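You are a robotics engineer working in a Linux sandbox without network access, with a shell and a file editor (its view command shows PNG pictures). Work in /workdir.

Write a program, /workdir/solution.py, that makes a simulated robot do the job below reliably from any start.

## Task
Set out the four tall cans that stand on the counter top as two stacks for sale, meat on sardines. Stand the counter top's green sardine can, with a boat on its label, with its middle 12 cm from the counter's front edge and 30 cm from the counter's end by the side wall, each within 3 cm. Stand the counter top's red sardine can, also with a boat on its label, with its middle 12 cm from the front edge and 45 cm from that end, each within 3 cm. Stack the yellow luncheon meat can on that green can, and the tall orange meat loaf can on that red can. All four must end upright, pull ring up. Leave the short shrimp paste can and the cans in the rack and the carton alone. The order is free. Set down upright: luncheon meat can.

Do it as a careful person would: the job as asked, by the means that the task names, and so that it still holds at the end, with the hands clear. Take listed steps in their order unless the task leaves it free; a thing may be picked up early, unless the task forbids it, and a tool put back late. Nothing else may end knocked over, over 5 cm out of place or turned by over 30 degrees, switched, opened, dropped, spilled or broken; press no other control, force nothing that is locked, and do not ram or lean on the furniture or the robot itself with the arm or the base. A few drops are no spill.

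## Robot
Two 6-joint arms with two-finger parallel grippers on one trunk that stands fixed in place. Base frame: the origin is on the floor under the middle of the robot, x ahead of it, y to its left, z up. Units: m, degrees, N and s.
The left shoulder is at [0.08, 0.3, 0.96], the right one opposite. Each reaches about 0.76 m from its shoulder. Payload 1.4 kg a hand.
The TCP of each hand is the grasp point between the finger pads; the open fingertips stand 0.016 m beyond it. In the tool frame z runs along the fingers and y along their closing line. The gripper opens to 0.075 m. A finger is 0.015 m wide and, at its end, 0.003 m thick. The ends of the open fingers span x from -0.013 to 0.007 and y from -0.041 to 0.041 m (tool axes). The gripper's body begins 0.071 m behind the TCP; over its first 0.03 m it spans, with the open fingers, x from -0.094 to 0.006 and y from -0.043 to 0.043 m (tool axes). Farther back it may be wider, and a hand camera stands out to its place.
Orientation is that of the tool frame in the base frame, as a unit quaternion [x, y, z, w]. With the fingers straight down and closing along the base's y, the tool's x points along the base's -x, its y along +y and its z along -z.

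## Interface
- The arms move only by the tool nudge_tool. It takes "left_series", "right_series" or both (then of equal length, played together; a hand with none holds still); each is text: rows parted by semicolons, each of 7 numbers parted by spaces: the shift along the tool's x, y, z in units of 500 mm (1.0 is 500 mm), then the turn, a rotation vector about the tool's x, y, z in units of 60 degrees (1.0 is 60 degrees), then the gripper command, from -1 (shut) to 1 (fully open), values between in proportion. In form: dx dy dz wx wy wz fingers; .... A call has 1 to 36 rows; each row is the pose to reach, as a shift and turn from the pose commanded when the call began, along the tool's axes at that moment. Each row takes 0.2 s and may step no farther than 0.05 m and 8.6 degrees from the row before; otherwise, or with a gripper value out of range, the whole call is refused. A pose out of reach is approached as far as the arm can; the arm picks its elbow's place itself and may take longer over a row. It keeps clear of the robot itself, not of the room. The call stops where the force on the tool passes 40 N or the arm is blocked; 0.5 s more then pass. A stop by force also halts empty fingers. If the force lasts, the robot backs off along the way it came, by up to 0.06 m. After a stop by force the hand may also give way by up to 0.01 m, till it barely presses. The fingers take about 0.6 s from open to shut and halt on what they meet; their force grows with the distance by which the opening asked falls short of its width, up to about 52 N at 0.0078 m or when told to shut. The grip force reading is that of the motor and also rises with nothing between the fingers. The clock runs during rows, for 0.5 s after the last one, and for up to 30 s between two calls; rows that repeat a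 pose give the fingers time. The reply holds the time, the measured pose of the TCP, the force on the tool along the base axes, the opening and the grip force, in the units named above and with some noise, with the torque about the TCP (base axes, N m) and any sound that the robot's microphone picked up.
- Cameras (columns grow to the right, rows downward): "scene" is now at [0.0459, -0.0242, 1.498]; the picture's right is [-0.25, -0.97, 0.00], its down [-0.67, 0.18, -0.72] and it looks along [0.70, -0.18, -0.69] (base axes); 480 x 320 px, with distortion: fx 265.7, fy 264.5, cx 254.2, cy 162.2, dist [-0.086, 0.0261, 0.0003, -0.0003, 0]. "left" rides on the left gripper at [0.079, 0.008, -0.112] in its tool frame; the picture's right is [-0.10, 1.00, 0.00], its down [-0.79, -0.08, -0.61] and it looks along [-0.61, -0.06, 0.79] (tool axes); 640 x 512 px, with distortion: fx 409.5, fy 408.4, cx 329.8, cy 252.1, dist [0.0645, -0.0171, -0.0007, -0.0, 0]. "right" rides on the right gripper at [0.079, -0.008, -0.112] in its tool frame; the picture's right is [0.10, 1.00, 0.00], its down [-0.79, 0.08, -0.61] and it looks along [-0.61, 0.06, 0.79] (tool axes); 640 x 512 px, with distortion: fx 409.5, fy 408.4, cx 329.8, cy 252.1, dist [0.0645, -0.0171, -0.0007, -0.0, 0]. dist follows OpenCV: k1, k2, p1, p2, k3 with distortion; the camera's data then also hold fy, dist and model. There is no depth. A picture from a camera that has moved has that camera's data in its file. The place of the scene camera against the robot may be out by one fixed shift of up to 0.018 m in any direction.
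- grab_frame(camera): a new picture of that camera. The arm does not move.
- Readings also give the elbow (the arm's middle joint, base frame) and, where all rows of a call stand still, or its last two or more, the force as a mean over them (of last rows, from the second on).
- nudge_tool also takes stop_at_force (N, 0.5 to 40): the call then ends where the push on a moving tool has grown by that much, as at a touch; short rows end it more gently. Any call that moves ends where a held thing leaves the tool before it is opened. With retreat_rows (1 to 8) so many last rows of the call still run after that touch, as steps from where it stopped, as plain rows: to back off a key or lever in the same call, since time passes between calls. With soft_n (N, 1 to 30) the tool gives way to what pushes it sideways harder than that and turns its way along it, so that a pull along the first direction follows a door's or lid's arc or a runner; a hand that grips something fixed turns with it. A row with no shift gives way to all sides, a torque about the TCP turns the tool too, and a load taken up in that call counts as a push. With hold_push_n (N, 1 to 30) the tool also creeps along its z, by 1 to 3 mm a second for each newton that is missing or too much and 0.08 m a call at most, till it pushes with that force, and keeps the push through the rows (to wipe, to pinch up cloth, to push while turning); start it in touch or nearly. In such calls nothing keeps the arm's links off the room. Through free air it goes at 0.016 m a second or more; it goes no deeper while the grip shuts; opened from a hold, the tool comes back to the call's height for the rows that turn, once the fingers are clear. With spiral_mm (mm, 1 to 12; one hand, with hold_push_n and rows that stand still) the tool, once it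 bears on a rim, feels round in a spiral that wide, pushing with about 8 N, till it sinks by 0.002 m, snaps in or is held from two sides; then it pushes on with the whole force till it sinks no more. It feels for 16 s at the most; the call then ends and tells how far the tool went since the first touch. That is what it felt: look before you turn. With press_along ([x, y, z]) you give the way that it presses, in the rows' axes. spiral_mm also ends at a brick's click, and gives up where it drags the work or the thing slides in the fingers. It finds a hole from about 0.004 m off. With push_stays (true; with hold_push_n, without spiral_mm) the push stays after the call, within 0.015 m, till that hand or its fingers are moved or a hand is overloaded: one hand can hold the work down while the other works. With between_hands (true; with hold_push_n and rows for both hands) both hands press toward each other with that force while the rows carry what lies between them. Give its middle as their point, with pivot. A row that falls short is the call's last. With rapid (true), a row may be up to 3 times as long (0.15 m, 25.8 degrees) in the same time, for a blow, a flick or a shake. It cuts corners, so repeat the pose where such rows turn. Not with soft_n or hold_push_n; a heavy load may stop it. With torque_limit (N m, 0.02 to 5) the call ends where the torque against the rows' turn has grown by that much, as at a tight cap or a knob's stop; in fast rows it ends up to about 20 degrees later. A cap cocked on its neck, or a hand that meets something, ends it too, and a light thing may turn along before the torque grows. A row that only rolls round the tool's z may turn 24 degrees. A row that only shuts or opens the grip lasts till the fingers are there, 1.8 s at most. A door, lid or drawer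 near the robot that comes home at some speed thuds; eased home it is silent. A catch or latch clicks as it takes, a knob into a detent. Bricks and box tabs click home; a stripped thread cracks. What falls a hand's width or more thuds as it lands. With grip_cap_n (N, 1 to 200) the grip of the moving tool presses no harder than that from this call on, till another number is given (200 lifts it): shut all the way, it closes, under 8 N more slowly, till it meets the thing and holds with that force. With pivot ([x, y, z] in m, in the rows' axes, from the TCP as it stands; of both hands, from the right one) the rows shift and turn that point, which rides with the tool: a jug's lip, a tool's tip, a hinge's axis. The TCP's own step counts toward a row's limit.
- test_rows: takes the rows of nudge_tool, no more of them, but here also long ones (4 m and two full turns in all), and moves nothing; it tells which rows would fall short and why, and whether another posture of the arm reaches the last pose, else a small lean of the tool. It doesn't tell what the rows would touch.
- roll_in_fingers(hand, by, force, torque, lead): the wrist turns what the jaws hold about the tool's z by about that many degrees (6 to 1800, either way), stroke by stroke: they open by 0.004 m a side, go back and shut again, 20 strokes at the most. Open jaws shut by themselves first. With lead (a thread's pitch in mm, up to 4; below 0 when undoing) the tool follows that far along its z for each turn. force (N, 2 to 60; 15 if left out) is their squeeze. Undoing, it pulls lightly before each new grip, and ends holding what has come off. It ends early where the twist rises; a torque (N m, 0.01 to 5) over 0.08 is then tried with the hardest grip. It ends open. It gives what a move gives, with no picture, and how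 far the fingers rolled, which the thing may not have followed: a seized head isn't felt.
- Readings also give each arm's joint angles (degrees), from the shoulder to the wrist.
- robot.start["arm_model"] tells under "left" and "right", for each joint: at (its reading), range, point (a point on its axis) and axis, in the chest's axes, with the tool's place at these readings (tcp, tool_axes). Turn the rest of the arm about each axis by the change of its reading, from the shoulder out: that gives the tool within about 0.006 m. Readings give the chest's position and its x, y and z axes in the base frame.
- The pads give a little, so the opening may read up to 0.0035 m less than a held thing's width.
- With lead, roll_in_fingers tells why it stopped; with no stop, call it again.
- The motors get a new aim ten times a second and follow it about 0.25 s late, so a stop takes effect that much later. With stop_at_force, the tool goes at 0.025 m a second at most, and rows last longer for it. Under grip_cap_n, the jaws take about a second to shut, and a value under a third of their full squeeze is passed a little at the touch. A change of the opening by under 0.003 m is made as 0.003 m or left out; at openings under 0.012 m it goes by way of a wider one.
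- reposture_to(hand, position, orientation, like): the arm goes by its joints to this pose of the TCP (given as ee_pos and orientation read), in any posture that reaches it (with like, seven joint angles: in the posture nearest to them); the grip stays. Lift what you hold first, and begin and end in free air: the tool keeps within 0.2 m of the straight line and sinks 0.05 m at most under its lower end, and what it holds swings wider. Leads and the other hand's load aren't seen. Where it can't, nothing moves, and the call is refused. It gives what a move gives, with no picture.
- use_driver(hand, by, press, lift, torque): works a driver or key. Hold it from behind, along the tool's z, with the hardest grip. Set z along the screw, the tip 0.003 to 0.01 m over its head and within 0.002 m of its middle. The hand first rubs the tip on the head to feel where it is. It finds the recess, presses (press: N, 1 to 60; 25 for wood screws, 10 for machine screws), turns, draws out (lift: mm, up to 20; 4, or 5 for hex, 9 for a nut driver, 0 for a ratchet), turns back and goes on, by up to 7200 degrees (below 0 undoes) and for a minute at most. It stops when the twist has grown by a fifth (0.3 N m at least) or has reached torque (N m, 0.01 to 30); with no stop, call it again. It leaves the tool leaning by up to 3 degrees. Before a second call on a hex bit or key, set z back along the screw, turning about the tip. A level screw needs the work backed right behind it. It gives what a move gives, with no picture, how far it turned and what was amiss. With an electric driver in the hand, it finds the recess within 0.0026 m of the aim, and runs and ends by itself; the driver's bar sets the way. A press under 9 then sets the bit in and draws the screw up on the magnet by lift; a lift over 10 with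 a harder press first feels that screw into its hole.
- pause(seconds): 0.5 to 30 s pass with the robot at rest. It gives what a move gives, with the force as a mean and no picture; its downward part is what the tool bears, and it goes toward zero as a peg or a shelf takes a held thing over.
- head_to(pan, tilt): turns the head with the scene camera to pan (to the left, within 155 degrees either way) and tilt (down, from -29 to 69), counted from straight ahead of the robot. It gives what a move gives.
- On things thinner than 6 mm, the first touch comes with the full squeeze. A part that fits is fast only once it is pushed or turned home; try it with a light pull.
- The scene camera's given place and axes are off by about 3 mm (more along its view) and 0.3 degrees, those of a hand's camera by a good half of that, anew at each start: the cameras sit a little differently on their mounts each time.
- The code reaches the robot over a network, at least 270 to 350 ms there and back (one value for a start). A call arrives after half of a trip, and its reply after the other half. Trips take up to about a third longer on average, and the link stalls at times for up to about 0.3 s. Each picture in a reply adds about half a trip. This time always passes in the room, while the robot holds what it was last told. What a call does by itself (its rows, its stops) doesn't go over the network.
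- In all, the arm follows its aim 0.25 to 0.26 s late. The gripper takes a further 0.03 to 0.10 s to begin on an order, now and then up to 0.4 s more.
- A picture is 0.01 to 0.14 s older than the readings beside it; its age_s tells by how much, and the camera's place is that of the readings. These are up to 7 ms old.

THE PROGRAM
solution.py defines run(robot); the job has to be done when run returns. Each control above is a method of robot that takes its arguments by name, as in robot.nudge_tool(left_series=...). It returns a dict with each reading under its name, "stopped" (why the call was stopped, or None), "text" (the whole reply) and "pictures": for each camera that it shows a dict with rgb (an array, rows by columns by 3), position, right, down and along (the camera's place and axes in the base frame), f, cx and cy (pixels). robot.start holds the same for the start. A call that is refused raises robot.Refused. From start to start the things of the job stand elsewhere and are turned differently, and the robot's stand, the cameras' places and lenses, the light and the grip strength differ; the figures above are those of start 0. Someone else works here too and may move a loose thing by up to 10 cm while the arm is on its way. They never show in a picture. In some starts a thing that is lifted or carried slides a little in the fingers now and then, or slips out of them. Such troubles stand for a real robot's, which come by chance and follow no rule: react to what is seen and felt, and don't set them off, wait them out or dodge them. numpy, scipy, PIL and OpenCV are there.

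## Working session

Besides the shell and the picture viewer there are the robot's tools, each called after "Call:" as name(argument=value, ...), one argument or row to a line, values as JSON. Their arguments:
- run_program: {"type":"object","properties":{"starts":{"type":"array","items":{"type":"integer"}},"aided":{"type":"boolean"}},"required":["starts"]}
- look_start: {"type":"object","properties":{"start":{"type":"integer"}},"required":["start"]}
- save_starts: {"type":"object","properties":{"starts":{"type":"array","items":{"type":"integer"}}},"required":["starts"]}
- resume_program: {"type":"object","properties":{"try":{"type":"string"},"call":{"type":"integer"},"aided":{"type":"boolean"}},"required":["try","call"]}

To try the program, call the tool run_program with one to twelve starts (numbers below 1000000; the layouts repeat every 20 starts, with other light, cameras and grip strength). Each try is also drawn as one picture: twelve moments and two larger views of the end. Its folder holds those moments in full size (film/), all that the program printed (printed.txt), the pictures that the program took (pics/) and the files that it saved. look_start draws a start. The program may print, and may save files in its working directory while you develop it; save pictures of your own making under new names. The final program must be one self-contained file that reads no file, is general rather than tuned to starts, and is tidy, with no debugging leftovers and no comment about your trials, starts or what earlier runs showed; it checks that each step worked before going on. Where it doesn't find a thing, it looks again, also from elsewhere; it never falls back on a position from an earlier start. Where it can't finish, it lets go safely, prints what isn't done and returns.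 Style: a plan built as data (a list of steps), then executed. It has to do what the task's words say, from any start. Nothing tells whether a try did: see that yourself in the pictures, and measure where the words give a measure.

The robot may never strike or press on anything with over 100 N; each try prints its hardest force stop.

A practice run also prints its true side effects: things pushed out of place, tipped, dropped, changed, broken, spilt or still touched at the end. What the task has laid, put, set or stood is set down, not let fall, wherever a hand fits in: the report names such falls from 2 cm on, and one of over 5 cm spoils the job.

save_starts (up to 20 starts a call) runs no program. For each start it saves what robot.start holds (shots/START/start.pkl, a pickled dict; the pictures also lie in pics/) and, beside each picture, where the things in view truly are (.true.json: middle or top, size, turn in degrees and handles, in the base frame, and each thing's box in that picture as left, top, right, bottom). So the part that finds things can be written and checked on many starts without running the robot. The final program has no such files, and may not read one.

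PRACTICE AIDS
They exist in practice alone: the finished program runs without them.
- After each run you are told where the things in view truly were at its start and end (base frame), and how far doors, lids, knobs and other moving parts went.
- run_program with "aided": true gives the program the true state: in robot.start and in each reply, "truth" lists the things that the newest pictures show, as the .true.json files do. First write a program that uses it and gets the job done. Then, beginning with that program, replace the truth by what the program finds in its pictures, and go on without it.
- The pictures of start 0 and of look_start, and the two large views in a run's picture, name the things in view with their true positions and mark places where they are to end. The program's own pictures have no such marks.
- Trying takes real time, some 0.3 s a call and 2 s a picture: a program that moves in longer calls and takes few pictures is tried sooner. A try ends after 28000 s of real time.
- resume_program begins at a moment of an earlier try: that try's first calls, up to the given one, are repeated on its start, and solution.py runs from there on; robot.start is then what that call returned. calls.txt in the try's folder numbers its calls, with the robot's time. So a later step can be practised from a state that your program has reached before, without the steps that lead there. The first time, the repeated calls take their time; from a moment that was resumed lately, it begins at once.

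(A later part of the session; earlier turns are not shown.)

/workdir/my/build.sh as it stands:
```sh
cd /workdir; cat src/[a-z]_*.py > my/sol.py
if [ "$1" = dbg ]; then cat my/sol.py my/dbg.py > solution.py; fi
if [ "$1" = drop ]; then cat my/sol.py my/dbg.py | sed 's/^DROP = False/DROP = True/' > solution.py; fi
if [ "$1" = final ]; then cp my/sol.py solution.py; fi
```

```bash
cd /workdir && cat src/c_arm.py src/d_plan.py
```

```text
# ---------------------------------------------------------------- moving

class Trouble(Exception):
    """A step did not go as planned."""


@dataclass
class Pose:
    """A TCP with the tool's axes as columns, or an array of them."""
    tcp: np.ndarray
    tool: np.ndarray

    def __getitem__(self, index):
        return Pose(self.tcp[index], self.tool[index])

    def shifted(self, shift):
        tcp = self.tcp + shift
        return Pose(tcp, np.broadcast_to(self.tool, tcp.shape + (3,)))

    def back(self, distance):
        """Drawn back along the fingers, and tilted so that the hand's camera keeps in view what was between them."""
        tilt = Rotation.from_rotvec([0, 60 * distance, 0], degrees=True).as_matrix()
        return Pose(self.tcp + distance * self.tool @ [0.14, 0, -1], self.tool @ tilt)

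    def place(self, local):
        return self.tcp[..., None, :] + local @ np.swapaxes(self.tool, -1, -2)

    def carry(self, can):
        """Where a can is that is given in the tool frame."""
        return Can(self.tcp + self.tool @ can.centre, self.tool @ can.axis)

    def relative(self, can):
        return Can((can.centre - self.tcp) @ self.tool, can.axis @ self.tool)


def joined(poses):
    return Pose(np.concatenate([p.tcp.reshape(-1, 3) for p in poses]),
                np.concatenate([p.tool.reshape(-1, 3, 3) for p in poses]))


def tool_frame(azimuth, pitch):
    """The fingers close level and point toward the azimuth, pitched up from straight down."""
    angles = np.stack(np.broadcast_arrays(azimuth, 180 - pitch), axis=-1)
    return Rotation.from_euler("ZY", angles, degrees=True).as_matrix()


def route(start, goal, vias=(), step=0.02, count=None):
    """Evenly spaced poses from start to goal, with the TCP passing the vias."""
    corners = np.array([start.tcp, *vias, goal.tcp])
    run = np.r_[0, np.cumsum(np.linalg.norm(np.diff(corners, axis=0), axis=1) + 1e-9)]
    turn = Rotation.from_matrix(goal.tool @ start.tool.T).as_rotvec()
    count = count or 2 + int(max(run[-1] / step, np.degrees(np.linalg.norm(turn)) / 4.5))
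    share = np.linspace(0, 1, count)
    return Pose(np.stack([np.interp(share * run[-1], run, c) for c in corners.T], axis=-1),
                Rotation.from_rotvec(np.outer(share, turn)).as_matrix() @ start.tool)


@dataclass(eq=False)
class Balls:
    """A shape made of balls."""
    centres: np.ndarray
    radii: np.ndarray

    def distance(self, points):
        return (cdist(points.reshape(-1, 3), self.centres) - self.radii).min(-1).reshape(points.shape[:-1])


class Arm:
    """Kinematics of one arm, for arrays of joint angles in radians."""

    def __init__(self, model, chest):
        self.turning = np.linalg.norm(model["axis"], axis=1) > 0.5
        self.rest = np.radians(model["at"])[self.turning]
        self.limits = np.radians(model["range"])[self.turning].T + np.radians([[1], [-1]])
        self.points = np.array(model["point"])[self.turning] + chest
        self.axes = unit(np.array(model["axis"])[self.turning])
        self.end = Pose(np.array(model["tcp"]) + chest, Rotation.from_matrix(np.array(model["tool_axes"]).T).as_matrix())

    def forward(self, joints):
        """The tool's poses, and the point and axis of each joint."""
        turn, shift = np.tile(np.eye(3), (len(joints), 1, 1)), 0.0
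        points, axes = [], []
        for point, axis, angle in zip(self.points, self.axes, (joints - self.rest).T):
            points.append(turn @ point + shift)
            axes.append(turn @ axis)
            turn = turn @ Rotation.from_rotvec(np.outer(angle, axis)).as_matrix()
            shift = points[-1] - turn @ point
        return Pose(turn @ self.end.tcp + shift, turn @ self.end.tool), np.stack(points, 1), np.stack(axes, 1)

    def inverse(self, goals):
        """Joint angles for the poses, and whether each is reached."""
        joints = np.tile(self.rest, (len(goals.tcp), 1))
        missing = np.ones(len(joints), bool)
        for _ in range(30):
            now, points, axes = self.forward(joints[missing])
            wanted = goals[missing]
            error = np.c_[wanted.tcp - now.tcp, 0.1 * np.cross(now.tool, wanted.tool, axis=1).sum(-1)]
            effect = np.concatenate([np.cross(axes, now.tcp[:, None] - points), 0.2 * axes], axis=-1)
            step = np.linalg.solve(effect @ np.swapaxes(effect, 1, 2) + 1e-4 * np.eye(6), effect @ error[..., None])
            step = step[..., 0] / np.maximum(np.abs(step).max(1) / 0.4, 1)
            joints[missing] = np.clip(joints[missing] + step, *self.limits)
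            missing[missing] = np.linalg.norm(error, axis=1) > 2e-4
            if not missing.any():
                break
        return joints, ~missing


class Hand:
    """One arm with its gripper.  Poses are in the scene camera's frame: readings, shifted and twisted."""
    FRICTION_LAG = np.radians([0.18, 0.45, 0.45, 0.5, 0.3, 0.25])
    STIFFNESS = np.array([80.0, 80, 80, 10, 10, 10])

    def __init__(self, robot, side, readings):
        self.robot, self.side, self.readings = robot, side, readings
        self.outward = 1 if side == "left" else -1
        self.arm = Arm(robot.start["arm_model"][side], np.array(robot.start["chest position"]))
        self.shift, self.twist = np.zeros(3), np.eye(3)
        self.proven_shift = self.shift
        self.aim, self.lag = self.read_pose(), np.zeros(6)
        self.fingers = 1
        self.held = None

    @property
    def opening(self):
        return self.readings[self.side + "_opening"]

    @property
    def grips(self):
        return self.held is not None and abs(self.opening - 2 * RADIUS) < 0.007

    def read_pose(self):
        return Pose(np.array(self.readings[self.side + "_ee_pos"]),
                    Rotation.from_quat(self.readings[self.side + "_orientation"]).as_matrix())

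    def pose(self):
        read = self.read_pose()
        return Pose(read.tcp + self.shift, read.tool @ self.twist)

    def solve(self, poses):
        return self.arm.inverse(Pose(poses.tcp - self.shift, poses.tool @ self.twist.T))

    def shape(self, poses, held=None):
        """Balls that cover the hand, the forearm and a held can at these poses; and which poses are reached."""
        joints, reached = self.solve(poses)
        elbow, wrist, roll = np.moveaxis(self.arm.forward(joints)[1][:, 2:5] + self.shift, 1, 0)
        finger = FINGER_BALLS + [0, RADIUS if held else OPENING / 2, 0, 0]
        balls = [finger, finger * [1, -1, 1, 1], BODY_BALLS]
        if held:
            rims = lattice([-1, 1], range(0, 360, 45))
            across = np.array([[0, 1, 0], np.cross([0, 1, 0], held.axis), [0, 0, 0]])
            balls.append(np.c_[held.centre + np.outer(rims[:, 0] * (HEIGHT / 2 - 0.008), held.axis)
                               + (RADIUS - 0.006) * heading(rims[:, 1]) @ across, np.full(len(rims), 0.008)])
        balls = np.vstack(balls)
        forearm = np.concatenate([np.linspace(elbow, wrist, 5, axis=1), roll[:, None]], axis=1)
        return (np.concatenate([poses.place(balls[:, :3]), forearm], axis=1),
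                np.r_[balls[:, 3], np.full(6, 0.048)], reached)

    def obstacle(self):
        centres, radii, _ = self.shape(joined([self.pose()]), self.held)
        return Balls(centres[0], radii + 0.02)

    def send(self, aims):
        """Command these poses in turn, and a rest at the last."""
        turns = Rotation.from_matrix(self.aim.tool.T @ aims.tool).as_rotvec(degrees=True)
        rows = np.c_[(aims.tcp - self.aim.tcp) @ self.aim.tool / 0.5, turns / 60, np.full(len(turns), self.fingers)]
        series = ";".join(" ".join(f"{value:.5f}" for value in row) for row in [*rows, rows[-1]])
        reply = self.robot.nudge_tool(**{self.side + "_series": series})
        self.readings.update(reply)
        self.aim = aims[-1]
        if reply["stopped"] or "out of reach" in reply["text"]:
            self.aim, self.lag = self.read_pose(), np.zeros(6)
        if reply["stopped"]:
            raise Trouble(f"the {self.side} hand stopped: {reply['stopped']}")

    def follow(self, path, free=True):
        """Move along the poses, aiming ahead by what friction and the load take from each joint.

        Where the way is free, part of what the arm still misses its goal by is added to later aims.
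        """
        joints, _ = self.solve(path)
        poses, points, axes = self.arm.forward(joints)
        sags = np.cross(axes, poses.tcp[:, None] - points)[..., 2] * (WEIGHT if self.held else 0) / self.STIFFNESS
        aims = []
        for before, after, sag in zip(joints, joints[1:], sags[1:]):
            self.lag = np.clip(self.lag + 4 * (after - before), -self.FRICTION_LAG, self.FRICTION_LAG)
            aims.append(after + self.lag + sag)
        poses = self.arm.forward(np.array(aims))[0]
        poses = joined([route(self.aim, poses[0], step=0.04)[1:], poses[1:]])
        for first in range(0, len(poses.tcp), 35):
            self.send(poses[first:first + 35])
        if free:
            missed = joints[-1] - self.solve(joined([self.pose()]))[0]
            missed *= 0.6 / max(1, np.abs(missed).max() / np.radians(2))
            self.aim = self.arm.forward(self.arm.inverse(joined([self.aim]))[0] - missed)[0][0]
            if np.linalg.norm(self.pose().tcp - path.tcp[-1]) > 0.035:
                raise Trouble(f"the {self.side} hand fell short of its aim")

    def go(self, goal, step=0.015, free=True):
        self.follow(route(self.pose(), goal, step=step), free)

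    def settle(self, goal, tolerance=0.002):
        """Make up for what the hand is off the goal, unless something holds it back."""
        before = np.inf
        for _ in range(4):
            off = np.linalg.norm(self.pose().tcp - goal.tcp)
            if off < tolerance or off > max(0.009, 0.9 * before):
                break
            before = off
            self.go(goal)

    def lower(self, resting):
        """Go down in small steps until what the can stands on keeps the hand from following; then ease off."""
        heights = [np.inf, self.pose().tcp[2]]
        for gap in np.arange(min(0.016, heights[-1] - resting.tcp[2] - 0.004), -0.03, -0.004):
            self.go(resting.shifted(gap * UP), free=False)
            heights.append(self.pose().tcp[2])
            if heights[-3] - heights[-1] < 0.002 and heights[-1] > resting.tcp[2] + gap + 0.007:
                return self.go(self.pose().shifted(-0.002 * UP), free=False)
        raise Trouble("the can met nothing to stand on")

    def set_fingers(self, command):
        self.fingers = command
        self.send(joined([self.aim] * 4))

    def release(self):
        self.held = None
        self.set_fingers(1)

    def view(self):
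        picture = dict(self.robot.grab_frame(camera=self.side)["pictures"][self.side])
        read, pose = self.read_pose(), self.pose()
        turn = pose.tool @ read.tool.T
        picture["position"] = pose.tcp + turn @ (picture["position"] - read.tcp)
        picture.update({key: turn @ picture[key] for key in ("right", "down", "along")})
        return HandView(picture, pose.tcp, pose.tool, self.opening)

    def correct(self, seen, can, axis):
        """Correct the hand's place and its turn about an axis of the tool, by a can that was seen and is known."""
        pose = self.pose()
        turn = 0.75 * (np.cross(seen.axis, can.axis) @ pose.tool @ axis)
        self.twist = self.twist @ Rotation.from_rotvec(turn * axis).as_matrix()
        self.shift = self.shift + can.centre - self.pose().carry(pose.relative(seen)).centre


# ---------------------------------------------------------------- planning

def can_on(cans, name):
    return any(apart(can, cans[name].above) < RADIUS for other, can in cans.items() if other != name)


def crowded(cans, goal):
    return any(apart(can, goal) < can.extent + goal.extent + 0.015 for can in cans)


class Step:
    base = None

    def concerns(self):
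        return {self.can, self.base or self.can}

    def holds(self, counter, cans):
        can = cans[self.can]
        return can.upright and apart(can, self.goal(counter, cans)) < self.tolerance(cans)


@dataclass
class Stand(Step):
    """Stand a can at a measured spot of the counter top."""
    can: str
    from_front: float
    from_end: float

    def __str__(self):
        return (f"stand the {NAMES[self.can]} {self.from_front * 100:.0f} cm from the front edge "
                f"and {self.from_end * 100:.0f} cm from the end")

    def goal(self, counter, cans):
        return counter.place(self.from_front, self.from_end)

    def tolerance(self, cans):
        return 0.023 if can_on(cans, self.can) else 0.017


@dataclass
class Stack(Step):
    """Stack a can on another."""
    can: str
    base: str

    def __str__(self):
        return f"stack the {NAMES[self.can]} on the {NAMES[self.base]}"

    def goal(self, counter, cans):
        return cans[self.base].above

    def tolerance(self, cans):
        return 0.0105


PLAN = [
    Stand("green", from_front=0.12, from_end=0.30),
    Stand("red", from_front=0.12, from_end=0.45),
    Stack("yellow", base="green"),
    Stack("orange", base="red"),
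]

# Grips, the best first: the fingers' angle to the way from lid to bottom, and their place above the can's middle.
SIDE_GRIPS = [(55, 0.007), (62, 0.017), (47, 0.005), (68, 0.025)]
END_GRIPS = [(135, 0), (-45, 0), (122, 0), (-58, 0)]    # for a can that lies, from its bottom or its lid
TURNS = np.arange(-75, 76, 7.5)     # the directions from which a hand may come to a can
LOOKS = [0.16, 0.11, 0.07, 0.04]    # how far back along the fingers the hand looks on its way to a can
HOVER = 0.024                       # a can is carried this high over where it stands
CLOSE = 0.006                       # and lined up with the can under it at this height
AMPLE_ROOM, LEAST_ROOM = 0.022, 0.004
# Where a can may wait: from the front edge, from the end.
SIDINGS = [(0.12, 0.13), (0.19, 0.13), (0.10, 0.21), (0.12, 0.30), (0.12, 0.45), (0.10, 0.54), (0.12, 0.62), (0.19, 0.62)]
CROSSWISE = [-110, -90, 90, 110]    # in these directions of its ring a can that lies there can be stood up
HOPELESS = 20                       # the effort of a move that cannot be made; a plain one takes 1


@cache
def grip_at(pitch, height, depth):
    """A can in the tool frame, as the fingers take it at that angle and height, and that far beyond its axis."""
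    return Pose(np.array([depth * np.sign(pitch), 0, height]), tool_frame(0, pitch)).relative(Can(np.zeros(3), UP))


def grips_for(can, goal):
    """A can that lies is taken less deeply, and is first laid crosswise unless it can be stood up as it is."""
    kinds = END_GRIPS if not goal.upright else SIDE_GRIPS if can.ring_known else []
    return [grip_at(pitch, height, 0.004 if can.upright else -0.006) for pitch, height in kinds]


def end_on(grip):
    """Whether the hand's camera faces an end of the can in that grip, and sees little of its label."""
    return abs(grip.axis @ CAMERA_AXIS) > 0.8


def holding(grip, can, turn):
    """The pose(s) of a hand that has the can in that grip, turned about the can's axis."""
    def frame(closing, axis):
        return np.stack([np.cross(closing, axis), closing, np.broadcast_to(axis, closing.shape)], axis=-1)

    turned = Rotation.from_rotvec(np.multiply.outer(turn, can.axis), degrees=True)
    closing = turned.apply(heading(90) if can.upright else np.cross(can.axis, UP) * np.sign(grip.axis[0]))
    tool = frame(closing, can.axis) @ frame(CLOSING_AXIS, unit(grip.axis * [1, 0, 1])).T
    return Pose(can.centre - tool @ grip.centre, tool)


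def nearing(grip, can, turn, distance):
    """The same hand that far back; to a can that lies it comes round in an arc, to stay within reach."""
    return holding(grip, can, turn * (1 if can.upright else 1 + 12 * distance)).back(distance)


def seated(pose, held, goal):
    """The pose, shifted so that the held can just touches down at the goal."""
    can = pose.carry(held)
    return pose.shifted(np.r_[(goal.foot - can.foot)[:2], goal.lowest - can.lowest])


def swung(pose, held, goal):
    """Whether the held can would lean too much to be set down in that pose."""
    return pose.carry(held).axis @ goal.axis < np.cos(np.radians(9))


class Lanes:
    """The ways for a hand with that grip to come to a can and leave it, one for each of TURNS."""

    def __init__(self, hand, grip, can):
        poses = holding(grip, can, TURNS)
        lanes = [nearing(grip, can, TURNS, distance) for distance in (0, 0.02, *LOOKS)] + [poses.shifted(HOVER * UP)]
        self.centres, self.radii, reached = hand.shape(joined(lanes))
        elbow = np.degrees(hand.solve(poses)[0][:, 2])
        self.effort = 0.005 * np.abs(TURNS + 30 * hand.outward) + 4 * ramp(elbow, 42, 22) ** 2
        self.effort[~reached.reshape(len(lanes), -1).all(0) | (elbow < 22)] = HOPELESS
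        self.upright, self.hindrance = can.upright, cache(self.hindrance)

    def hindrance(self, obstacle):
        """The effort that it takes to pass the obstacle in each lane; where a can lies is known less well."""
        room = (obstacle.distance(self.centres) - self.radii).min(-1).reshape(-1, len(TURNS)).min(0)
        if isinstance(obstacle, Can) and not (self.upright and obstacle.upright):
            room = room - 0.008
        return (np.maximum(AMPLE_ROOM - room, 0) / 0.009) ** 2 + HOPELESS * (room < LEAST_ROOM)

    def easiest(self, obstacles, failed=()):
        """Effort and turn of the best lane.  It is hard to pass things closely, and with the elbow straight."""
        effort = self.effort + sum(self.hindrance(obstacle) for obstacle in obstacles)
        effort = effort + 0.5 * sum(np.abs(TURNS - move.turn) < 12 for move in failed)
        return effort.min(), TURNS[np.argmin(effort)]


@dataclass
class Move:
    """A can taken from its place to a goal, which is on the base or else on the counter top."""
    can: str
    goal: Can
    base: str
    hand: Hand
    grip: Can
    turn: float


class Planner:
    """Chooses the next move by playing the steps through, in every order that they allow."""

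    def __init__(self, steps, counter, hands, sidings, failed):
        self.steps, self.counter, self.sidings, self.failed = steps, counter, sidings, failed
        self.beds = [lying(siding.centre, heading(angle)) for siding in sidings for angle in CROSSWISE]
        self.surroundings = {hand: [counter, other.obstacle()] for hand, other in zip(hands, hands[::-1])}
        self.lanes, self.easiest_way = cache(Lanes), cache(self.easiest_way)

    def easiest_move(self, cans, name, goal, base=None):
        """The least effort to take that can to the goal, and the move; None if there is none."""
        can, others = cans[name], [can for other, can in cans.items() if other != name]
        options = [(HOPELESS, None)]
        if (can.upright or not base) and not can_on(cans, name) and not crowded(others, goal):
            for hand, surroundings in self.surroundings.items():
                failed = [move for move in self.failed if move.can == name and move.hand is hand]
                setbacks = 0.4 * sum(apart(move.goal, goal) < RADIUS for move in failed[1:])
                across = max(-hand.outward * (can.centre[1] + goal.centre[1]), 0)
                for rank, grip in enumerate(grips_for(can, goal)):
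                    taking, turn = self.lanes(hand, grip, can).easiest(surroundings + others, failed)
                    if taking < HOPELESS:
                        leaving, _ = self.lanes(hand, grip, goal).easiest(surroundings + others)
                        effort = 1 + taking + leaving + setbacks + across + 1.5 * apart(can, goal) + 0.1 * rank
                        options.append((effort, Move(name, goal, base, hand, grip, turn)))
        return min(options, key=lambda option: option[0])

    def easiest_way(self, layout, detours):
        """The least effort to make all steps hold from this layout of (name, can) pairs, and the first move."""
        cans = dict(layout)
        left = [step for step in self.steps if not step.holds(self.counter, cans)]
        if not left:
            return 0, None
        waiting = [step.can for step in left]
        options = []

        def weigh(name, goal, base=None, needed=False, detour=0):
            effort, move = self.easiest_move(cans, name, goal, base)
            if move or needed:
                later, _ = self.easiest_way(tuple({**cans, name: goal}.items()), detours - detour)
                options.append((effort + 0.99 * later, move))

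        for step in left:
            if step.base not in waiting:
                weigh(step.can, step.goal(self.counter, cans), step.base, needed=True)
        for name in [name for name in NAMES if name in cans]:
            if cans[name].upright:
                for siding in self.sidings * (detours > 0):
                    weigh(name, siding, detour=1)
            else:
                for place in self.sidings + self.beds * (cans[name] not in self.beds):
                    weigh(name, place)
        return min(options, key=lambda option: option[0])

    def next_move(self, cans):
        """The first move of the easiest way that sets one can aside, or two if one is not enough."""
        effort, move = self.easiest_way(tuple(cans.items()), 1)
        return move if effort < HOPELESS else self.easiest_way(tuple(cans.items()), 2)[1]
```

```bash
cd /workdir && cat src/e_job.py
```

```text
# ---------------------------------------------------------------- the job

MOST_MOVES = 20
HEAD_POSES = [(-14, 46), (-5, 50), (-22, 52), (3, 44), (-10, 38)]
LOOKOUTS = [(0.30, 30), (0.10, 5)]  # how far out a hand goes to look for a can, and how far it turns inward
LEAST_MATCH = {"green": 0.6, "red": 0.78, "yellow": 0.7, "orange": 0.87}


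class Job:
    def __init__(self, robot):
        self.robot = robot
        readings = dict(robot.start)
        self.hands = [Hand(robot, side, readings) for side in ("left", "right")]
        self.counter = self.scene = None
        self.cans = {}          # where each can was last seen or set down
        self.found = set()      # those that a camera saw in the last survey
        self.rough = set()      # those whose place only a hand's camera has told
        self.carried = None

    # ---- finding things

    def look_at_scene(self):
        self.scene = SceneView(self.robot.grab_frame(camera="scene")["pictures"]["scene"])

    def find_counter(self):
        """Turn the head until two pictures agree on the counter's corner."""
        earlier = []
        for pan, tilt in HEAD_POSES:
            self.robot.head_to(pan=pan, tilt=tilt)
            self.look_at_scene()
            counter = self.scene.find_counter()
            if counter and any(np.linalg.norm(counter.corner - corner) < 0.015 for corner in earlier):
                self.counter = counter
                return
            earlier += [counter.corner] if counter else []
        raise Trouble("the counter's corner was not found")

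    def note(self, name, can):
        """Keep a can's new place.  Where the ring of a lying can is stays known only while it lies as it did."""
        before = self.cans.get(name)
        if not can.upright:
            alike = before.axis @ can.axis if before and apart(before, can) < 0.04 else 0
            can = Can(can.centre, can.axis * np.copysign(1, alike), ring_known=abs(alike) > 0.8 and before.ring_known)
        self.cans[name] = can

    def possible(self, name, can):
        """Whether the can could rest there: on the counter or on another can, and not where the short can is."""
        others = [other for key, other in self.cans.items() if key != name]
        supported = can.foot[2] < COUNTER_Z + HEIGHT / 2 or any(apart(can, other.above) < RADIUS for other in others)
        core = np.linspace(can.foot, can.top, 5)
        return supported and not ("short" in self.cans and self.cans["short"].distance(core).min() < RADIUS / 3)

    def spot(self, name, least_change=0.0):
        """Whether the last scene picture shows the can; its place is noted if it has changed by that much."""
        before, ranked = self.cans.get(name), []
        for can, quality in self.scene.search(self.scene.like(name), self.counter):
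            unmoved = before is not None and apart(can, before) < 0.015
            quality += 0.12 * unmoved + 0.08 * (can.centre[2] > COUNTER_Z + HEIGHT) - 0.05 * (not can.upright)
            if quality > LEAST_MATCH[name] and self.possible(name, can):
                ranked.append((quality, can))
        if ranked:
            can = max(ranked, key=lambda match: match[0])[1]
            if before is None or apart(can, before) >= max(least_change, 0.012 * can_on(self.cans, name)):
                self.note(name, can)
                self.rough.discard(name)
        return bool(ranked)

    def glance(self, names, least_change=0.0):
        """Which of these cans the scene camera sees now."""
        self.look_at_scene()
        return {name for name in names if self.spot(name, least_change)}

    def check_others(self):
        """See whether a can that is not in hand has moved; one that an arm partly covers is placed less well."""
        self.look_at_scene()
        arms = [hand.obstacle() for hand in self.hands]
        for name in [name for name in NAMES if name in self.cans]:
            sight_line = np.linspace(self.cans[name].centre, self.scene.position, 50)
            self.spot(name, 0.045 if min(arm.distance(sight_line).min() for arm in arms) < 0.01 else 0.015)

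    def find_short_can(self):
        """The shrimp paste can has the colour of the meat loaf can, and is only to be kept clear of."""
        colour = self.scene.like("orange")
        self.scene.paint(colour, self.cans["orange"].centre + lattice(*[[-0.03, 0.03]] * 2, [-0.045, 0.045]), 0)
        can, quality = self.scene.search(colour, self.counter, SHORT_HEIGHT, (-0.024, 0.006))[0]
        if quality > 0.9:
            self.cans["short"] = can

    def missing(self):
        return [name for name in NAMES if name not in self.found]

    def look_with_hand(self, hand, outward, turn):
        self.travel(hand, Pose(np.array([0.30, outward * hand.outward, 1.11]), tool_frame(-turn * hand.outward, 41)))
        view = hand.view()
        for name in self.missing():
            can = view.search(name, self.counter)
            if can and self.possible(name, can):
                self.found.add(name)
                if name not in self.cans or apart(can, self.cans[name]) > 0.035:
                    self.note(name, can)
                    self.rough.add(name)
        self.travel(hand, self.park_pose(hand))

    def survey(self):
        """Find the cans; look for a hidden one again, and then with the hands."""
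        self.found = self.glance(NAMES)
        if "orange" in self.found:
            self.find_short_can()
        if self.missing():
            self.found |= self.glance(self.missing())
        for outward, turn in LOOKOUTS:
            for hand in self.hands:
                if self.missing():
                    self.look_with_hand(hand, outward, turn)

    def sidings(self):
        """Those places for a can to wait at which the scene camera last saw bare."""
        places = [self.counter.place(*spot) for spot in SIDINGS]
        ring = RADIUS * heading(np.arange(0, 360, 30))
        return [place for place in places
                if self.scene.read(self.scene.bare, self.scene.project(place.foot + ring)).mean() > 0.6]

    # ---- getting about

    def other(self, hand):
        return self.hands[1 - self.hands.index(hand)]

    def obstacles(self, hand):
        return [self.counter, self.other(hand).obstacle(), *self.cans.values()]

    @staticmethod
    def room(hand, poses, obstacles, held=None):
        """The hand's least distance from the obstacles at each pose; -1 out of reach."""
        centres, radii, reached = hand.shape(poses, held)
        gaps = np.min([(thing.distance(centres) - radii).min(-1) for thing in obstacles], axis=0)
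        return np.where(reached, gaps, -1)

    def roomiest(self, hand, paths, count):
        """Which of so many joined paths is short and has room to spare; a held can stays low, and off the edge."""
        room = self.room(hand, paths, self.obstacles(hand), hand.held).reshape(count, -1)[:, 1:]
        tcps = paths.tcp.reshape(count, -1, 3)
        toll = 1 + 40 * np.maximum(1 - room / AMPLE_ROOM, 0) ** 2
        if hand.held:
            toll += 8 * (tcps[:, 1:, 2] - tcps[..., 2].min()) + 4 * ramp(self.counter.measure(tcps[:, 1:])[0], 0.09, 0.03)
        best = np.argmin(toll.mean(-1) * np.linalg.norm(np.diff(tcps, axis=1), axis=-1).sum(-1))
        return best, room[best].min() >= min(0, room[best, 0])

    def travel(self, hand, goal):
        start = hand.pose()
        ends = np.array([start.tcp, goal.tcp])
        low, high = np.sort(ends[:, 2])
        ahead = unit(np.array([start.tool[:, 2], goal.tool[:, 2]]) * [1, 1, 0])
        ways = [[]] + [np.c_[ends[:, :2], [z, z]] for z in (low, *np.linspace(high, high + 0.2, 5))]
        ways += [ends - ahead * backs[:, None] for backs in lattice(*[[0.04, 0.10, 0.16]] * 2)]
        ways += [np.c_[[ends[:, :2].mean(0) + offset] * 2, ends[:, 2]]
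                 for offset in lattice(*[np.linspace(-0.12, 0.12, 7)] * 2)]
        best, clear = self.roomiest(hand, joined([route(start, goal, vias, count=30) for vias in ways]), len(ways))
        if not clear:
            raise Trouble(f"the {hand.side} hand has no clear way")
        hand.follow(route(start, goal, ways[best], step=0.018 if hand.held else 0.028))

    def back_off(self, hand):
        """Leave a can that stands between the fingers, backward or upward."""
        pose = hand.pose()
        ways = [route(pose, end, count=9) for end in (pose.back(0.11), pose.shifted(0.11 * UP))]
        hand.follow(ways[self.roomiest(hand, joined(ways), len(ways))[0]], free=False)

    # ---- handling

    def view_of(self, can, hand):
        """A picture of the hand's camera, less what the cans before this one cover."""
        view = hand.view()
        for other in self.cans.values():
            if np.linalg.norm(other.centre - view.position) < np.linalg.norm(can.centre - view.position) - 0.01:
                view.hide(other)
        return view

    def sight(self, hand, name, doubt):
        """Find the can with the hand's camera, and correct the hand's place by it."""
        can = self.cans[name]
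        view = self.view_of(can, hand)
        seen = view.locate(name, can, doubt)
        if seen is None:
            del self.cans[name]
            raise Trouble(f"the {hand.side} hand's camera does not see the {NAMES[name]}")
        if name in self.rough:
            self.note(name, resting(seen))
        elif apart(seen, can) > 0.016:
            self.glance([name], 0.008)
            if self.cans[name] is not can or apart(seen, can) > 3.5 * doubt:
                raise Trouble(f"the {NAMES[name]} has moved")
        hand.correct(seen, self.cans[name], CAMERA_AXIS)
        return view, seen

    def check_grip(self, hand, slide=0.015):
        """Make sure that the can is between the fingers, and see how it sits there."""
        if not hand.grips:
            raise Trouble(f"the {NAMES[self.carried]} is not in the fingers")
        pose = hand.pose()
        view = self.view_of(pose.carry(hand.held), hand)
        seen = not end_on(hand.held) and view.locate_held(self.carried, pose.carry(hand.held), slide)
        if seen:
            hand.held = pose.relative(seen)
        return view

    def find_ring(self, name, view, seen):
        """Make sure that the ring of a lying can is at the end where it was taken to be."""
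        assumed, near = self.cans[name], np.sign(seen.axis @ (view.position - seen.centre))
        match = view.ring_match(seen, near * seen.axis)
        if match is None:
            raise Trouble("its end is hidden")
        ring = near if match > 0.12 else -near
        self.cans[name] = lying(assumed.centre, ring * assumed.axis)
        if ring < 0:
            raise Trouble("its pull ring is at the other end")

    def take(self, hand, name, grip, turn):
        def target(distance=0):
            return nearing(grip, self.cans[name], turn, distance)

        self.travel(hand, target(LOOKS[0]))
        self.sight(hand, name, 0.016)
        hand.go(target(LOOKS[1]))
        view, seen = self.sight(hand, name, 0.006)
        if not self.cans[name].ring_known:
            self.find_ring(name, view, seen)
        for distance in LOOKS[2:]:
            hand.go(target(distance))
            if not end_on(grip):
                self.sight(hand, name, 0.006)
        hand.settle(target(LOOKS[-1]), 0.004)
        hand.go(target(), step=0.012)
        hand.settle(target(), 0.004)
        if not end_on(grip) and not hand.view().shows(name, self.cans[name]):
            raise Trouble(f"the {NAMES[name]} has moved")
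        hand.set_fingers(-1)
        can, self.carried = self.cans.pop(name), name
        hand.held = hand.pose().relative(can)
        self.check_grip(hand, slide=0.004)
        hand.correct(hand.pose().carry(hand.held), can, CLOSING_AXIS)
        hand.proven_shift = hand.shift
        self.check_others()
        hand.go(hand.pose().shifted(HOVER * UP), step=0.008)

    def placing(self, hand, goal):
        """The best pose for a hand to set its can down at the goal; the can may lean a little if it has to."""
        for lean in (0, 3, -3, 6, -6):
            grip = Can(hand.held.centre, Rotation.from_rotvec(lean * CLOSING_AXIS, degrees=True).apply(hand.held.axis))
            effort, turn = Lanes(hand, grip, goal).easiest(self.obstacles(hand))
            if effort < HOPELESS and not crowded(self.cans.values(), goal):
                return holding(grip, goal, turn)
        raise Trouble("there is no room where the can is to go")

    def watching_post(self, watcher, base, hovering):
        """A pose from which the free hand's camera sees the stack, well aside of the other hand."""
        stack = self.cans[base].centre
        azimuths = np.arange(-80, 81, 5.0)
        poses = Pose(stack - 0.13 * heading(azimuths) + 0.085 * UP, tool_frame(azimuths, 52))
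        centres, radii, _ = self.other(watcher).shape(joined([hovering.back(d) for d in (0, 0.06, 0.12)]))
        holder = Balls(centres.reshape(-1, 3), np.tile(radii, len(centres)))
        room = self.room(watcher, poses, [self.counter, holder, *self.cans.values()])
        sight_lines = np.linspace(stack, stack - 0.27 * heading(azimuths), 20)
        clear = np.min([can.distance(sight_lines).min(0) for name, can in self.cans.items() if name != base], axis=0)
        aside = watcher.outward * (np.degrees(np.arctan2(hovering.tool[1, 2], hovering.tool[0, 2])) - azimuths)
        merit = np.minimum(room, 0.04) + np.minimum(clear, 0.04) - 0.0003 * np.abs(aside - 70)
        if room.max() < 0.015:
            raise Trouble(f"the {watcher.side} hand has no place to watch from")
        return poses[np.argmax(np.where(room < 0.015, -np.inf, merit))]

    def misplacement(self, hand, base):
        """How far the held can is from where the hand takes it to be, judged against the can under it.

        Each camera judges well across its line of sight only; the two hands look from different sides.
        """
        own, under = self.check_grip(hand), self.cans[base]
        believed, watching = hand.pose().carry(hand.held), self.other(hand).view()
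        seen_under = watching.locate(base, under, 0.016)
        if seen_under is None:
            raise Trouble(f"the {NAMES[base]} is not seen from the side")
        lean = Rotation.from_rotvec(np.cross(under.axis, seen_under.axis))
        expected = Can(seen_under.top + lean.apply(believed.centre - under.top), lean.apply(believed.axis))
        seen = watching.locate(self.carried, expected, 0.005, FOOT, swing=2)
        if seen is None:
            raise Trouble(f"the {NAMES[self.carried]} is not seen over the {NAMES[base]}")
        sight, error = unit(seen.foot - watching.position), seen.foot - expected.foot
        weight = np.eye(3) - 0.98 * np.outer(sight, sight)
        pull, weight = weight @ error, weight + 0.03 * np.eye(3)
        own.hide(believed)
        rim = own.locate_rim(Can(under.centre - np.linalg.solve(weight, pull), UP))
        if rim:
            side = unit(np.cross(UP, rim.centre - own.position))
            pull, weight = pull + side * (side @ (under.centre - rim.centre)), weight + np.outer(side, side)
        return np.linalg.solve(weight, pull)

    def stack(self, hand, base, pose):
        """Line the held can up with the base and bring it down rim on rim; a few millimetres off, it would lean."""
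        goal, descents = self.cans[base].above, 0
        for attempt in range(12):
            hand.shift = hand.shift + self.misplacement(hand, base)
            if swung(pose, hand.held, goal):
                raise Trouble(f"the {NAMES[self.carried]} has swung in the fingers")
            off = hand.pose().tcp - seated(hand.pose(), hand.held, goal).tcp
            aside, gap = np.linalg.norm(off[:2]) - 0.0002 * attempt, off[2]
            if descents and aside < 0.004 and (gap < 0.0045 or descents == 3):
                return
            if aside < (0.004 if descents else 0.0025) and gap < 2 * CLOSE:
                hand.go(seated(pose, hand.held, goal).shifted(-(0.001 + 0.0025 * descents) * UP), free=False)
                descents += 1
                continue
            if gap < CLOSE / 2:
                hand.go(hand.pose().shifted((CLOSE - gap) * UP), free=False)
            hand.settle(seated(pose, hand.held, goal).shifted(CLOSE * UP))
            descents = 0
        raise Trouble(f"the {NAMES[self.carried]} could not be lined up with the {NAMES[base]}")

    def let_go(self, hand):
        if hand.held:
            self.cans[self.carried] = resting(hand.pose().carry(hand.held))
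        hand.release()
        self.back_off(hand)

    def put(self, hand, goal, base=None):
        watcher = self.other(hand)
        self.check_grip(hand)
        if base and apart(goal, self.cans[base].above) > 0.01:
            raise Trouble(f"the {NAMES[base]} has moved")
        if base and hand.held.centre @ hand.held.axis < -0.03:
            raise Trouble(f"the {NAMES[self.carried]} has slid too far down in the fingers")
        for _ in range(3):
            pose = self.placing(hand, goal)
            hovering = seated(pose, hand.held, goal).shifted(HOVER * UP)
            journeys = [(hand, hovering)]
            if base:
                # The watching hand goes first, unless the other is still where it has to be.
                post = self.watching_post(watcher, base, hovering)
                journeys.insert(int(self.room(watcher, joined([post]), [hand.obstacle()])[0] < 0.02), (watcher, post))
            for journey in journeys:
                self.travel(*journey)
            self.check_grip(hand)
            if not swung(pose, hand.held, goal):
                break
        if base:
            self.stack(hand, base, pose)
        else:
            hand.lower(seated(pose, hand.held, goal))
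        self.let_go(hand)

    def make(self, move):
        self.take(move.hand, move.can, move.grip, move.turn)
        self.put(move.hand, move.goal, move.base)

    # ---- before and after a move

    @staticmethod
    def park_pose(hand):
        return Pose(np.array([0.30, 0.34 * hand.outward, 1.12]), tool_frame(-5 * hand.outward, 55))

    def raise_hands(self):
        for hand in self.hands:
            start = hand.pose()
            if start.tcp[2] < 0.98:
                hand.go(start.shifted((1.0 - start.tcp[2]) * UP), step=0.025)
            hand.go(self.park_pose(hand), step=0.02)

    def abandon(self, hand):
        """Set the held can down where it is, else at a siding, else on whatever is under it."""
        hand.go(hand.pose().shifted(0.012 * UP), free=False)
        self.check_grip(hand)
        here = resting(hand.pose().carry(hand.held), most_level=0)
        for goal in [here, *sorted(self.sidings(), key=lambda siding: apart(siding, here))]:
            if hand.grips and self.counter.measure(goal.centre)[0] > 0.05 and not crowded(self.cans.values(), goal):
                self.attempt("set the can down there", self.put, hand, goal)
        if hand.grips:
            here = resting(hand.pose().carry(hand.held), most_level=0)
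            hand.lower(seated(hand.pose(), hand.held, here.above if crowded(self.cans.values(), here) else here))

    def park(self, hand):
        """Let go of what the hand still holds, and clear the counter."""
        if hand.grips:
            self.attempt("set the can down again", self.abandon, hand)
        if hand.fingers < 0:
            self.let_go(hand)
        elif any(can.distance(hand.pose().tcp) < 0.04 for can in self.cans.values()):
            self.back_off(hand)
        if np.linalg.norm(hand.pose().tcp - self.park_pose(hand).tcp) > 0.06:
            self.travel(hand, self.park_pose(hand))
        hand.shift = hand.proven_shift

    def attempt(self, purpose, action, *arguments):
        """Whether the action went through."""
        try:
            action(*arguments)
            return True
        except (Trouble, self.robot.Refused) as trouble:
            print(f"Could not {purpose}: {trouble}.")
            return False

    def withdraw(self):
        """Park both hands; the one that has no can goes first, to make room."""
        for hand in sorted(self.hands, key=lambda hand: hand.fingers < 0):
            any(self.attempt(f"park the {hand.side} hand", self.park, hand) for _ in range(3))

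    def execute(self, plan, left):
        """Make moves until all steps hold; left keeps those that do not."""
        self.raise_hands()
        self.find_counter()
        failed = []
        for made in range(MOST_MOVES + 1):
            self.attempt("look everywhere", self.survey)
            left[:] = [step for step in plan if not (step.concerns() <= self.found and step.holds(self.counter, self.cans))]
            steps = [step for step in plan if step.concerns() <= self.cans.keys()]
            move = Planner(steps, self.counter, self.hands, self.sidings(), failed).next_move(self.cans)
            if move is None or made == MOST_MOVES:
                return
            if not self.attempt(f"move the {NAMES[move.can]}", self.make, move):
                failed.append(move)
            self.withdraw()


def run(robot):
    job, left = Job(robot), list(PLAN)
    job.attempt("go on", job.execute, PLAN, left)
    for step in left:
        print(f"Not done: {step}.")
    if not left:
        print("Both stacks stand.")
```

```bash
cd /workdir && cat my/dbg.py && cat my/edit.py && ls runs
```

```text
# ---- development wrapper (not part of the final program)
import pickle as _pk, traceback as _tb, copy as _cp
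_LOG = []
_run = run
MOST_MOVES = 16
DROP = False
def _pr(*a):
    open('trace.txt', 'a').write(' '.join(map(str, a)) + '\n')
def _mm(v): return np.round(np.asarray(v) * 1000, 1).tolist()
class _Spy:
    def __init__(s, r):
        s.r = r; s.start = r.start; s.Refused = r.Refused; s.true = {}; s.tilt = {}; s.t = 0; s.held = None; s.corner = None
        s.upd(r.start)
    def upd(s, rep):
        s.t = rep.get('time_s', s.t)
        T = rep.get('truth') or []
        boats = sorted([t for t in T if t['name'].startswith('boat')], key=lambda t: t['centre'][1])
        for t in T:
            n = t['name']
            if n == 'counter top': s.corner = np.array(t['top']) - [0.282, 0.618, 0]
            if n.startswith('boat'):
                if 'green' not in s.true or 'red' not in s.true:
                    if len(boats) < 2: continue
                    k = 'green' if t is boats[0] else 'red'
                else:
                    k = min(('green', 'red'), key=lambda k: np.linalg.norm(s.true[k] - t['centre']))
                    if s.held in ('green', 'red') and np.linalg.norm(s.true[k] - t['centre']) > 0.004: k = s.held
            elif n.startswith('lunch'): k = 'yellow'
            elif n.startswith('meat'): k = 'orange'
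            else: continue
            if k in s.true and k != s.held and (np.linalg.norm(s.true[k] - t['centre']) > 0.003 or abs(s.tilt[k] - t['tilt']) > 3):
                _say('   TRUE moved', k, _mm(s.true[k]), '->', _mm(t['centre']), t['tilt'])
            s.true[k] = np.array(t['centre']); s.tilt[k] = t['tilt']
    def __getattr__(s, name):
        f = getattr(s.r, name)
        def call(**kw):
            rep = f(**kw); s.upd(rep)
            _LOG.append((name, kw, {k: v for k, v in rep.items() if k != 'pictures'}))
            return rep
        return call
_S = [None]
def _say(*a):
    _pr('%.0fs' % (_S[0].t if _S[0] else 0), *a); print('%.0fs' % (_S[0].t if _S[0] else 0), *a)
_fit = HandView.fit
def _fit2(self, name, expected, *a):
    r = _fit(self, name, expected, *a); S = _S[0]
    can, ql, qe = self.last
    _LOG.append(('fit', dict(picture=self.picture, tcp=self.tcp, tool=self.tool, opening=2 * self.half_opening, name=name, expected=(expected.centre, expected.axis), args=a[:3], part=(a[3].span, a[3].ends) if len(a) > 3 else None,
                             body=self.body > 0.5, found=(can.centre, can.axis), q=(ql, qe), true=_cp.deepcopy(S.true), tilt=dict(S.tilt), t=S.t, ok=r is not None), None))
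    _pr('  fit', name, 'OK' if r else 'NONE', 'd', _mm(can.centre - expected.centre), 'tilt', np.round(np.degrees(can.axis[:2]), 1).tolist(), 'q %.2f %.2f' % (ql, qe), 'vs true', _mm(can.centre - S.true[name]) if name in S.true else '', S.tilt.get(name))
    return r
HandView.fit = _fit2
_follow = Hand.follow
def _follow2(self, path, free=True):
    p0 = self.pose()
    try: _follow(self, path, free)
    finally:
        p = self.pose()
        _pr('%.0fs' % _S[0].t, self.side, 'move', _mm(path.tcp[-1] - p0.tcp), 'err', _mm(p.tcp - path.tcp[-1]), np.round(Rotation.from_matrix(p.tool @ path.tool[-1].T).as_rotvec(degrees=True), 1).tolist(), 'shift', _mm(self.shift), 'op', self.opening, '' if free else 'NF')
Hand.follow = _follow2
_rim = HandView.locate_rim
def _rim2(self, expected):
    r = _rim(self, expected); S = _S[0]
    _LOG.append(('rim', dict(picture=self.picture, tcp=self.tcp, tool=self.tool, opening=2 * self.half_opening, expected=(expected.centre, expected.axis), body=self.body > 0.5, found=r and (r.centre, r.axis), true=_cp.deepcopy(S.true), t=S.t), None))
    _pr('  rim', _mm(r.centre - expected.centre) if r else 'NONE')
    return r
HandView.locate_rim = _rim2
_glance = Job.glance
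def _glance2(self, names, least=0.0):
    before = dict(self.cans); seen = _glance(self, names, least); S = _S[0]
    _LOG.append(('scene', dict(names=list(names), least=least, counter=(self.counter.corner, self.counter.inward, self.counter.lengthwise), before={k: (c.centre, c.axis) for k, c in before.items()}, picture=self.scene.picture, true=_cp.deepcopy(S.true), tilt=dict(S.tilt), corner=S.corner, t=S.t), None))
    _pr('GLANCE', least, 'unseen', set(names) - seen, {k: (_mm(self.counter.measure(c.centre)), int(1000 * c.centre[2])) for k, c in self.cans.items() if c is not before.get(k)})
    return seen
Job.glance = _glance2
_co = Job.check_others
def _co2(self):
    before = dict(self.cans); _co(self)
    ch = {k: (_mm(self.counter.measure(c.centre)), int(1000 * c.centre[2])) for k, c in self.cans.items() if c is not before.get(k)}
    if ch: _pr('OTHERS', ch)
Job.check_others = _co2
_take = Job.take
def _take2(self, hand, name, grip, azimuth, *a):
    _pr('TAKE', name, hand.side, 'az', azimuth, 'pitch', round(np.degrees(np.arctan2(-grip.axis[0], -grip.axis[2]))))
    _take(self, hand, name, grip, azimuth, *a)
Job.take = _take2
_mis = Job.misplacement
def _mis2(self, hand, base):
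    e = _mis(self, hand, base); S = _S[0]; c = hand.pose().carry(hand.held); u = self.cans[base]
    if S.true: _pr('  MIS', _mm(e), 'foot off', _mm(c.foot + e - u.top), 'centre off', _mm(c.centre + e - u.top - UP * HEIGHT / 2), 'true', _mm(S.true[self.carried] - S.true[base] - UP * HEIGHT), S.tilt[self.carried])
    else: _pr('  MIS', _mm(e), 'foot off', _mm(c.foot + e - u.top))
    return e
Job.misplacement = _mis2
_att = Job.attempt
def _att2(self, purpose, action, *a):
    def act(*a):
        try: action(*a)
        except Trouble as t: _pr('TROUBLE', purpose, t); raise
    return _att(self, purpose, act, *a)
Job.attempt = _att2
_setf = Hand.set_fingers
def _setf2(self, c):
    S = _S[0]
    if c < 0 and S.true and self.fingers > 0: S.held = min(S.true, key=lambda k: np.linalg.norm(S.true[k] - self.read_pose().tcp))
    b = S.true.get(S.held); bt = S.tilt.get(S.held)
    _setf(self, c)
    if S.held: _pr('FINGERS', c, S.held, _mm(b), bt, '->', _mm(S.true[S.held]), S.tilt[S.held], 'op', self.opening, 'twist', np.round(Rotation.from_matrix(self.twist).as_rotvec(degrees=True), 1).tolist())
    if c > 0: S.held = None
Hand.set_fingers = _setf2
_ring = HandView.ring_match
def _ring2(self, can, end):
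    r = _ring(self, can, end); _say('RING', r and round(float(r), 3))
    return r
HandView.ring_match = _ring2
_put = Job.put; _drops = [0]
def _put2(self, hand, goal, base=None):
    S = _S[0]; _pr('PUT', self.carried, _mm(self.counter.measure(goal.centre)), goal.axis.round(2), base)
    if any(t > 60 for t in S.tilt.values()): _drops[0] = 9
    if DROP and base and _drops[0] < 4:
        _drops[0] += 1; _say('DROP', self.carried); p = hand.pose()
        d = unit((goal.centre - p.tcp) * [1, 1, 0]); hand.go(p.shifted(0.09 * UP)); p = hand.pose()
        hand.go(p.shifted(-0.02 * d)); rows = ';'.join('%f %f %f 0 0 0 %d' % (*(d * 0.02 * k @ hand.aim.tool / 0.5), 1 if k > 1 else -1) for k in (1, 2, 3, 4))
        hand.readings.update(self.robot.nudge_tool(**{hand.side + '_series': rows})); hand.aim = hand.read_pose(); hand.set_fingers(-1)
    _put(self, hand, goal, base)
Job.put = _put2
def run(robot):
    S = _S[0] = _Spy(robot)
    try: _run(S)
    except Exception: print(_tb.format_exc()[-900:])
    finally:
        if S.corner is not None and len(S.true) == 4:
            T = S.true
            print('END t %.0f green' % S.t, _mm((T['green'] - S.corner - [0.12, 0.30, 0])[:2]), 'red', _mm((T['red'] - S.corner - [0.12, 0.45, 0])[:2]), 'y-g', _mm(T['yellow'] - T['green']), 'o-r', _mm(T['orange'] - T['red']), list(S.tilt.values()))
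        _pk.dump(_LOG, open('log.pkl', 'wb'))
def edit(p,*pairs):
    s=open(p).read()
    for a,b in pairs:
        assert s.count(a)==1,(p,a,s.count(a))
        s=s.replace(a,b)
    open(p,'w').write(s)
002_start1
003_start1
004_start4
005_start0
005_start10
005_start2
005_start3
005_start5
005_start7
005_start8
005_start9
006_start0
006_start1
006_start4
006_start6
007_start0
007_start1
007_start4
007_start6
008_start0
008_start1
008_start4
008_start6
009_start1
009_start11
009_start12
009_start14
009_start16
009_start18
010_start13
010_start17
010_start19
010_start20
010_start21
010_start25
010_start34
010_start36
011_start34
012_start34
013_start34
014_start11
014_start2
014_start3
014_start8
015_start11
015_start15
015_start3
015_start8
016_start12
016_start18
016_start23
016_start35
016_start6
017_start40
017_start41
017_start45
017_start47
017_start53
017_start54
017_start56
017_start57
```

```bash
cd /workdir && sh my/build.sh drop && grep -n "^DROP" solution.py
```

```text
1440:DROP = True
```

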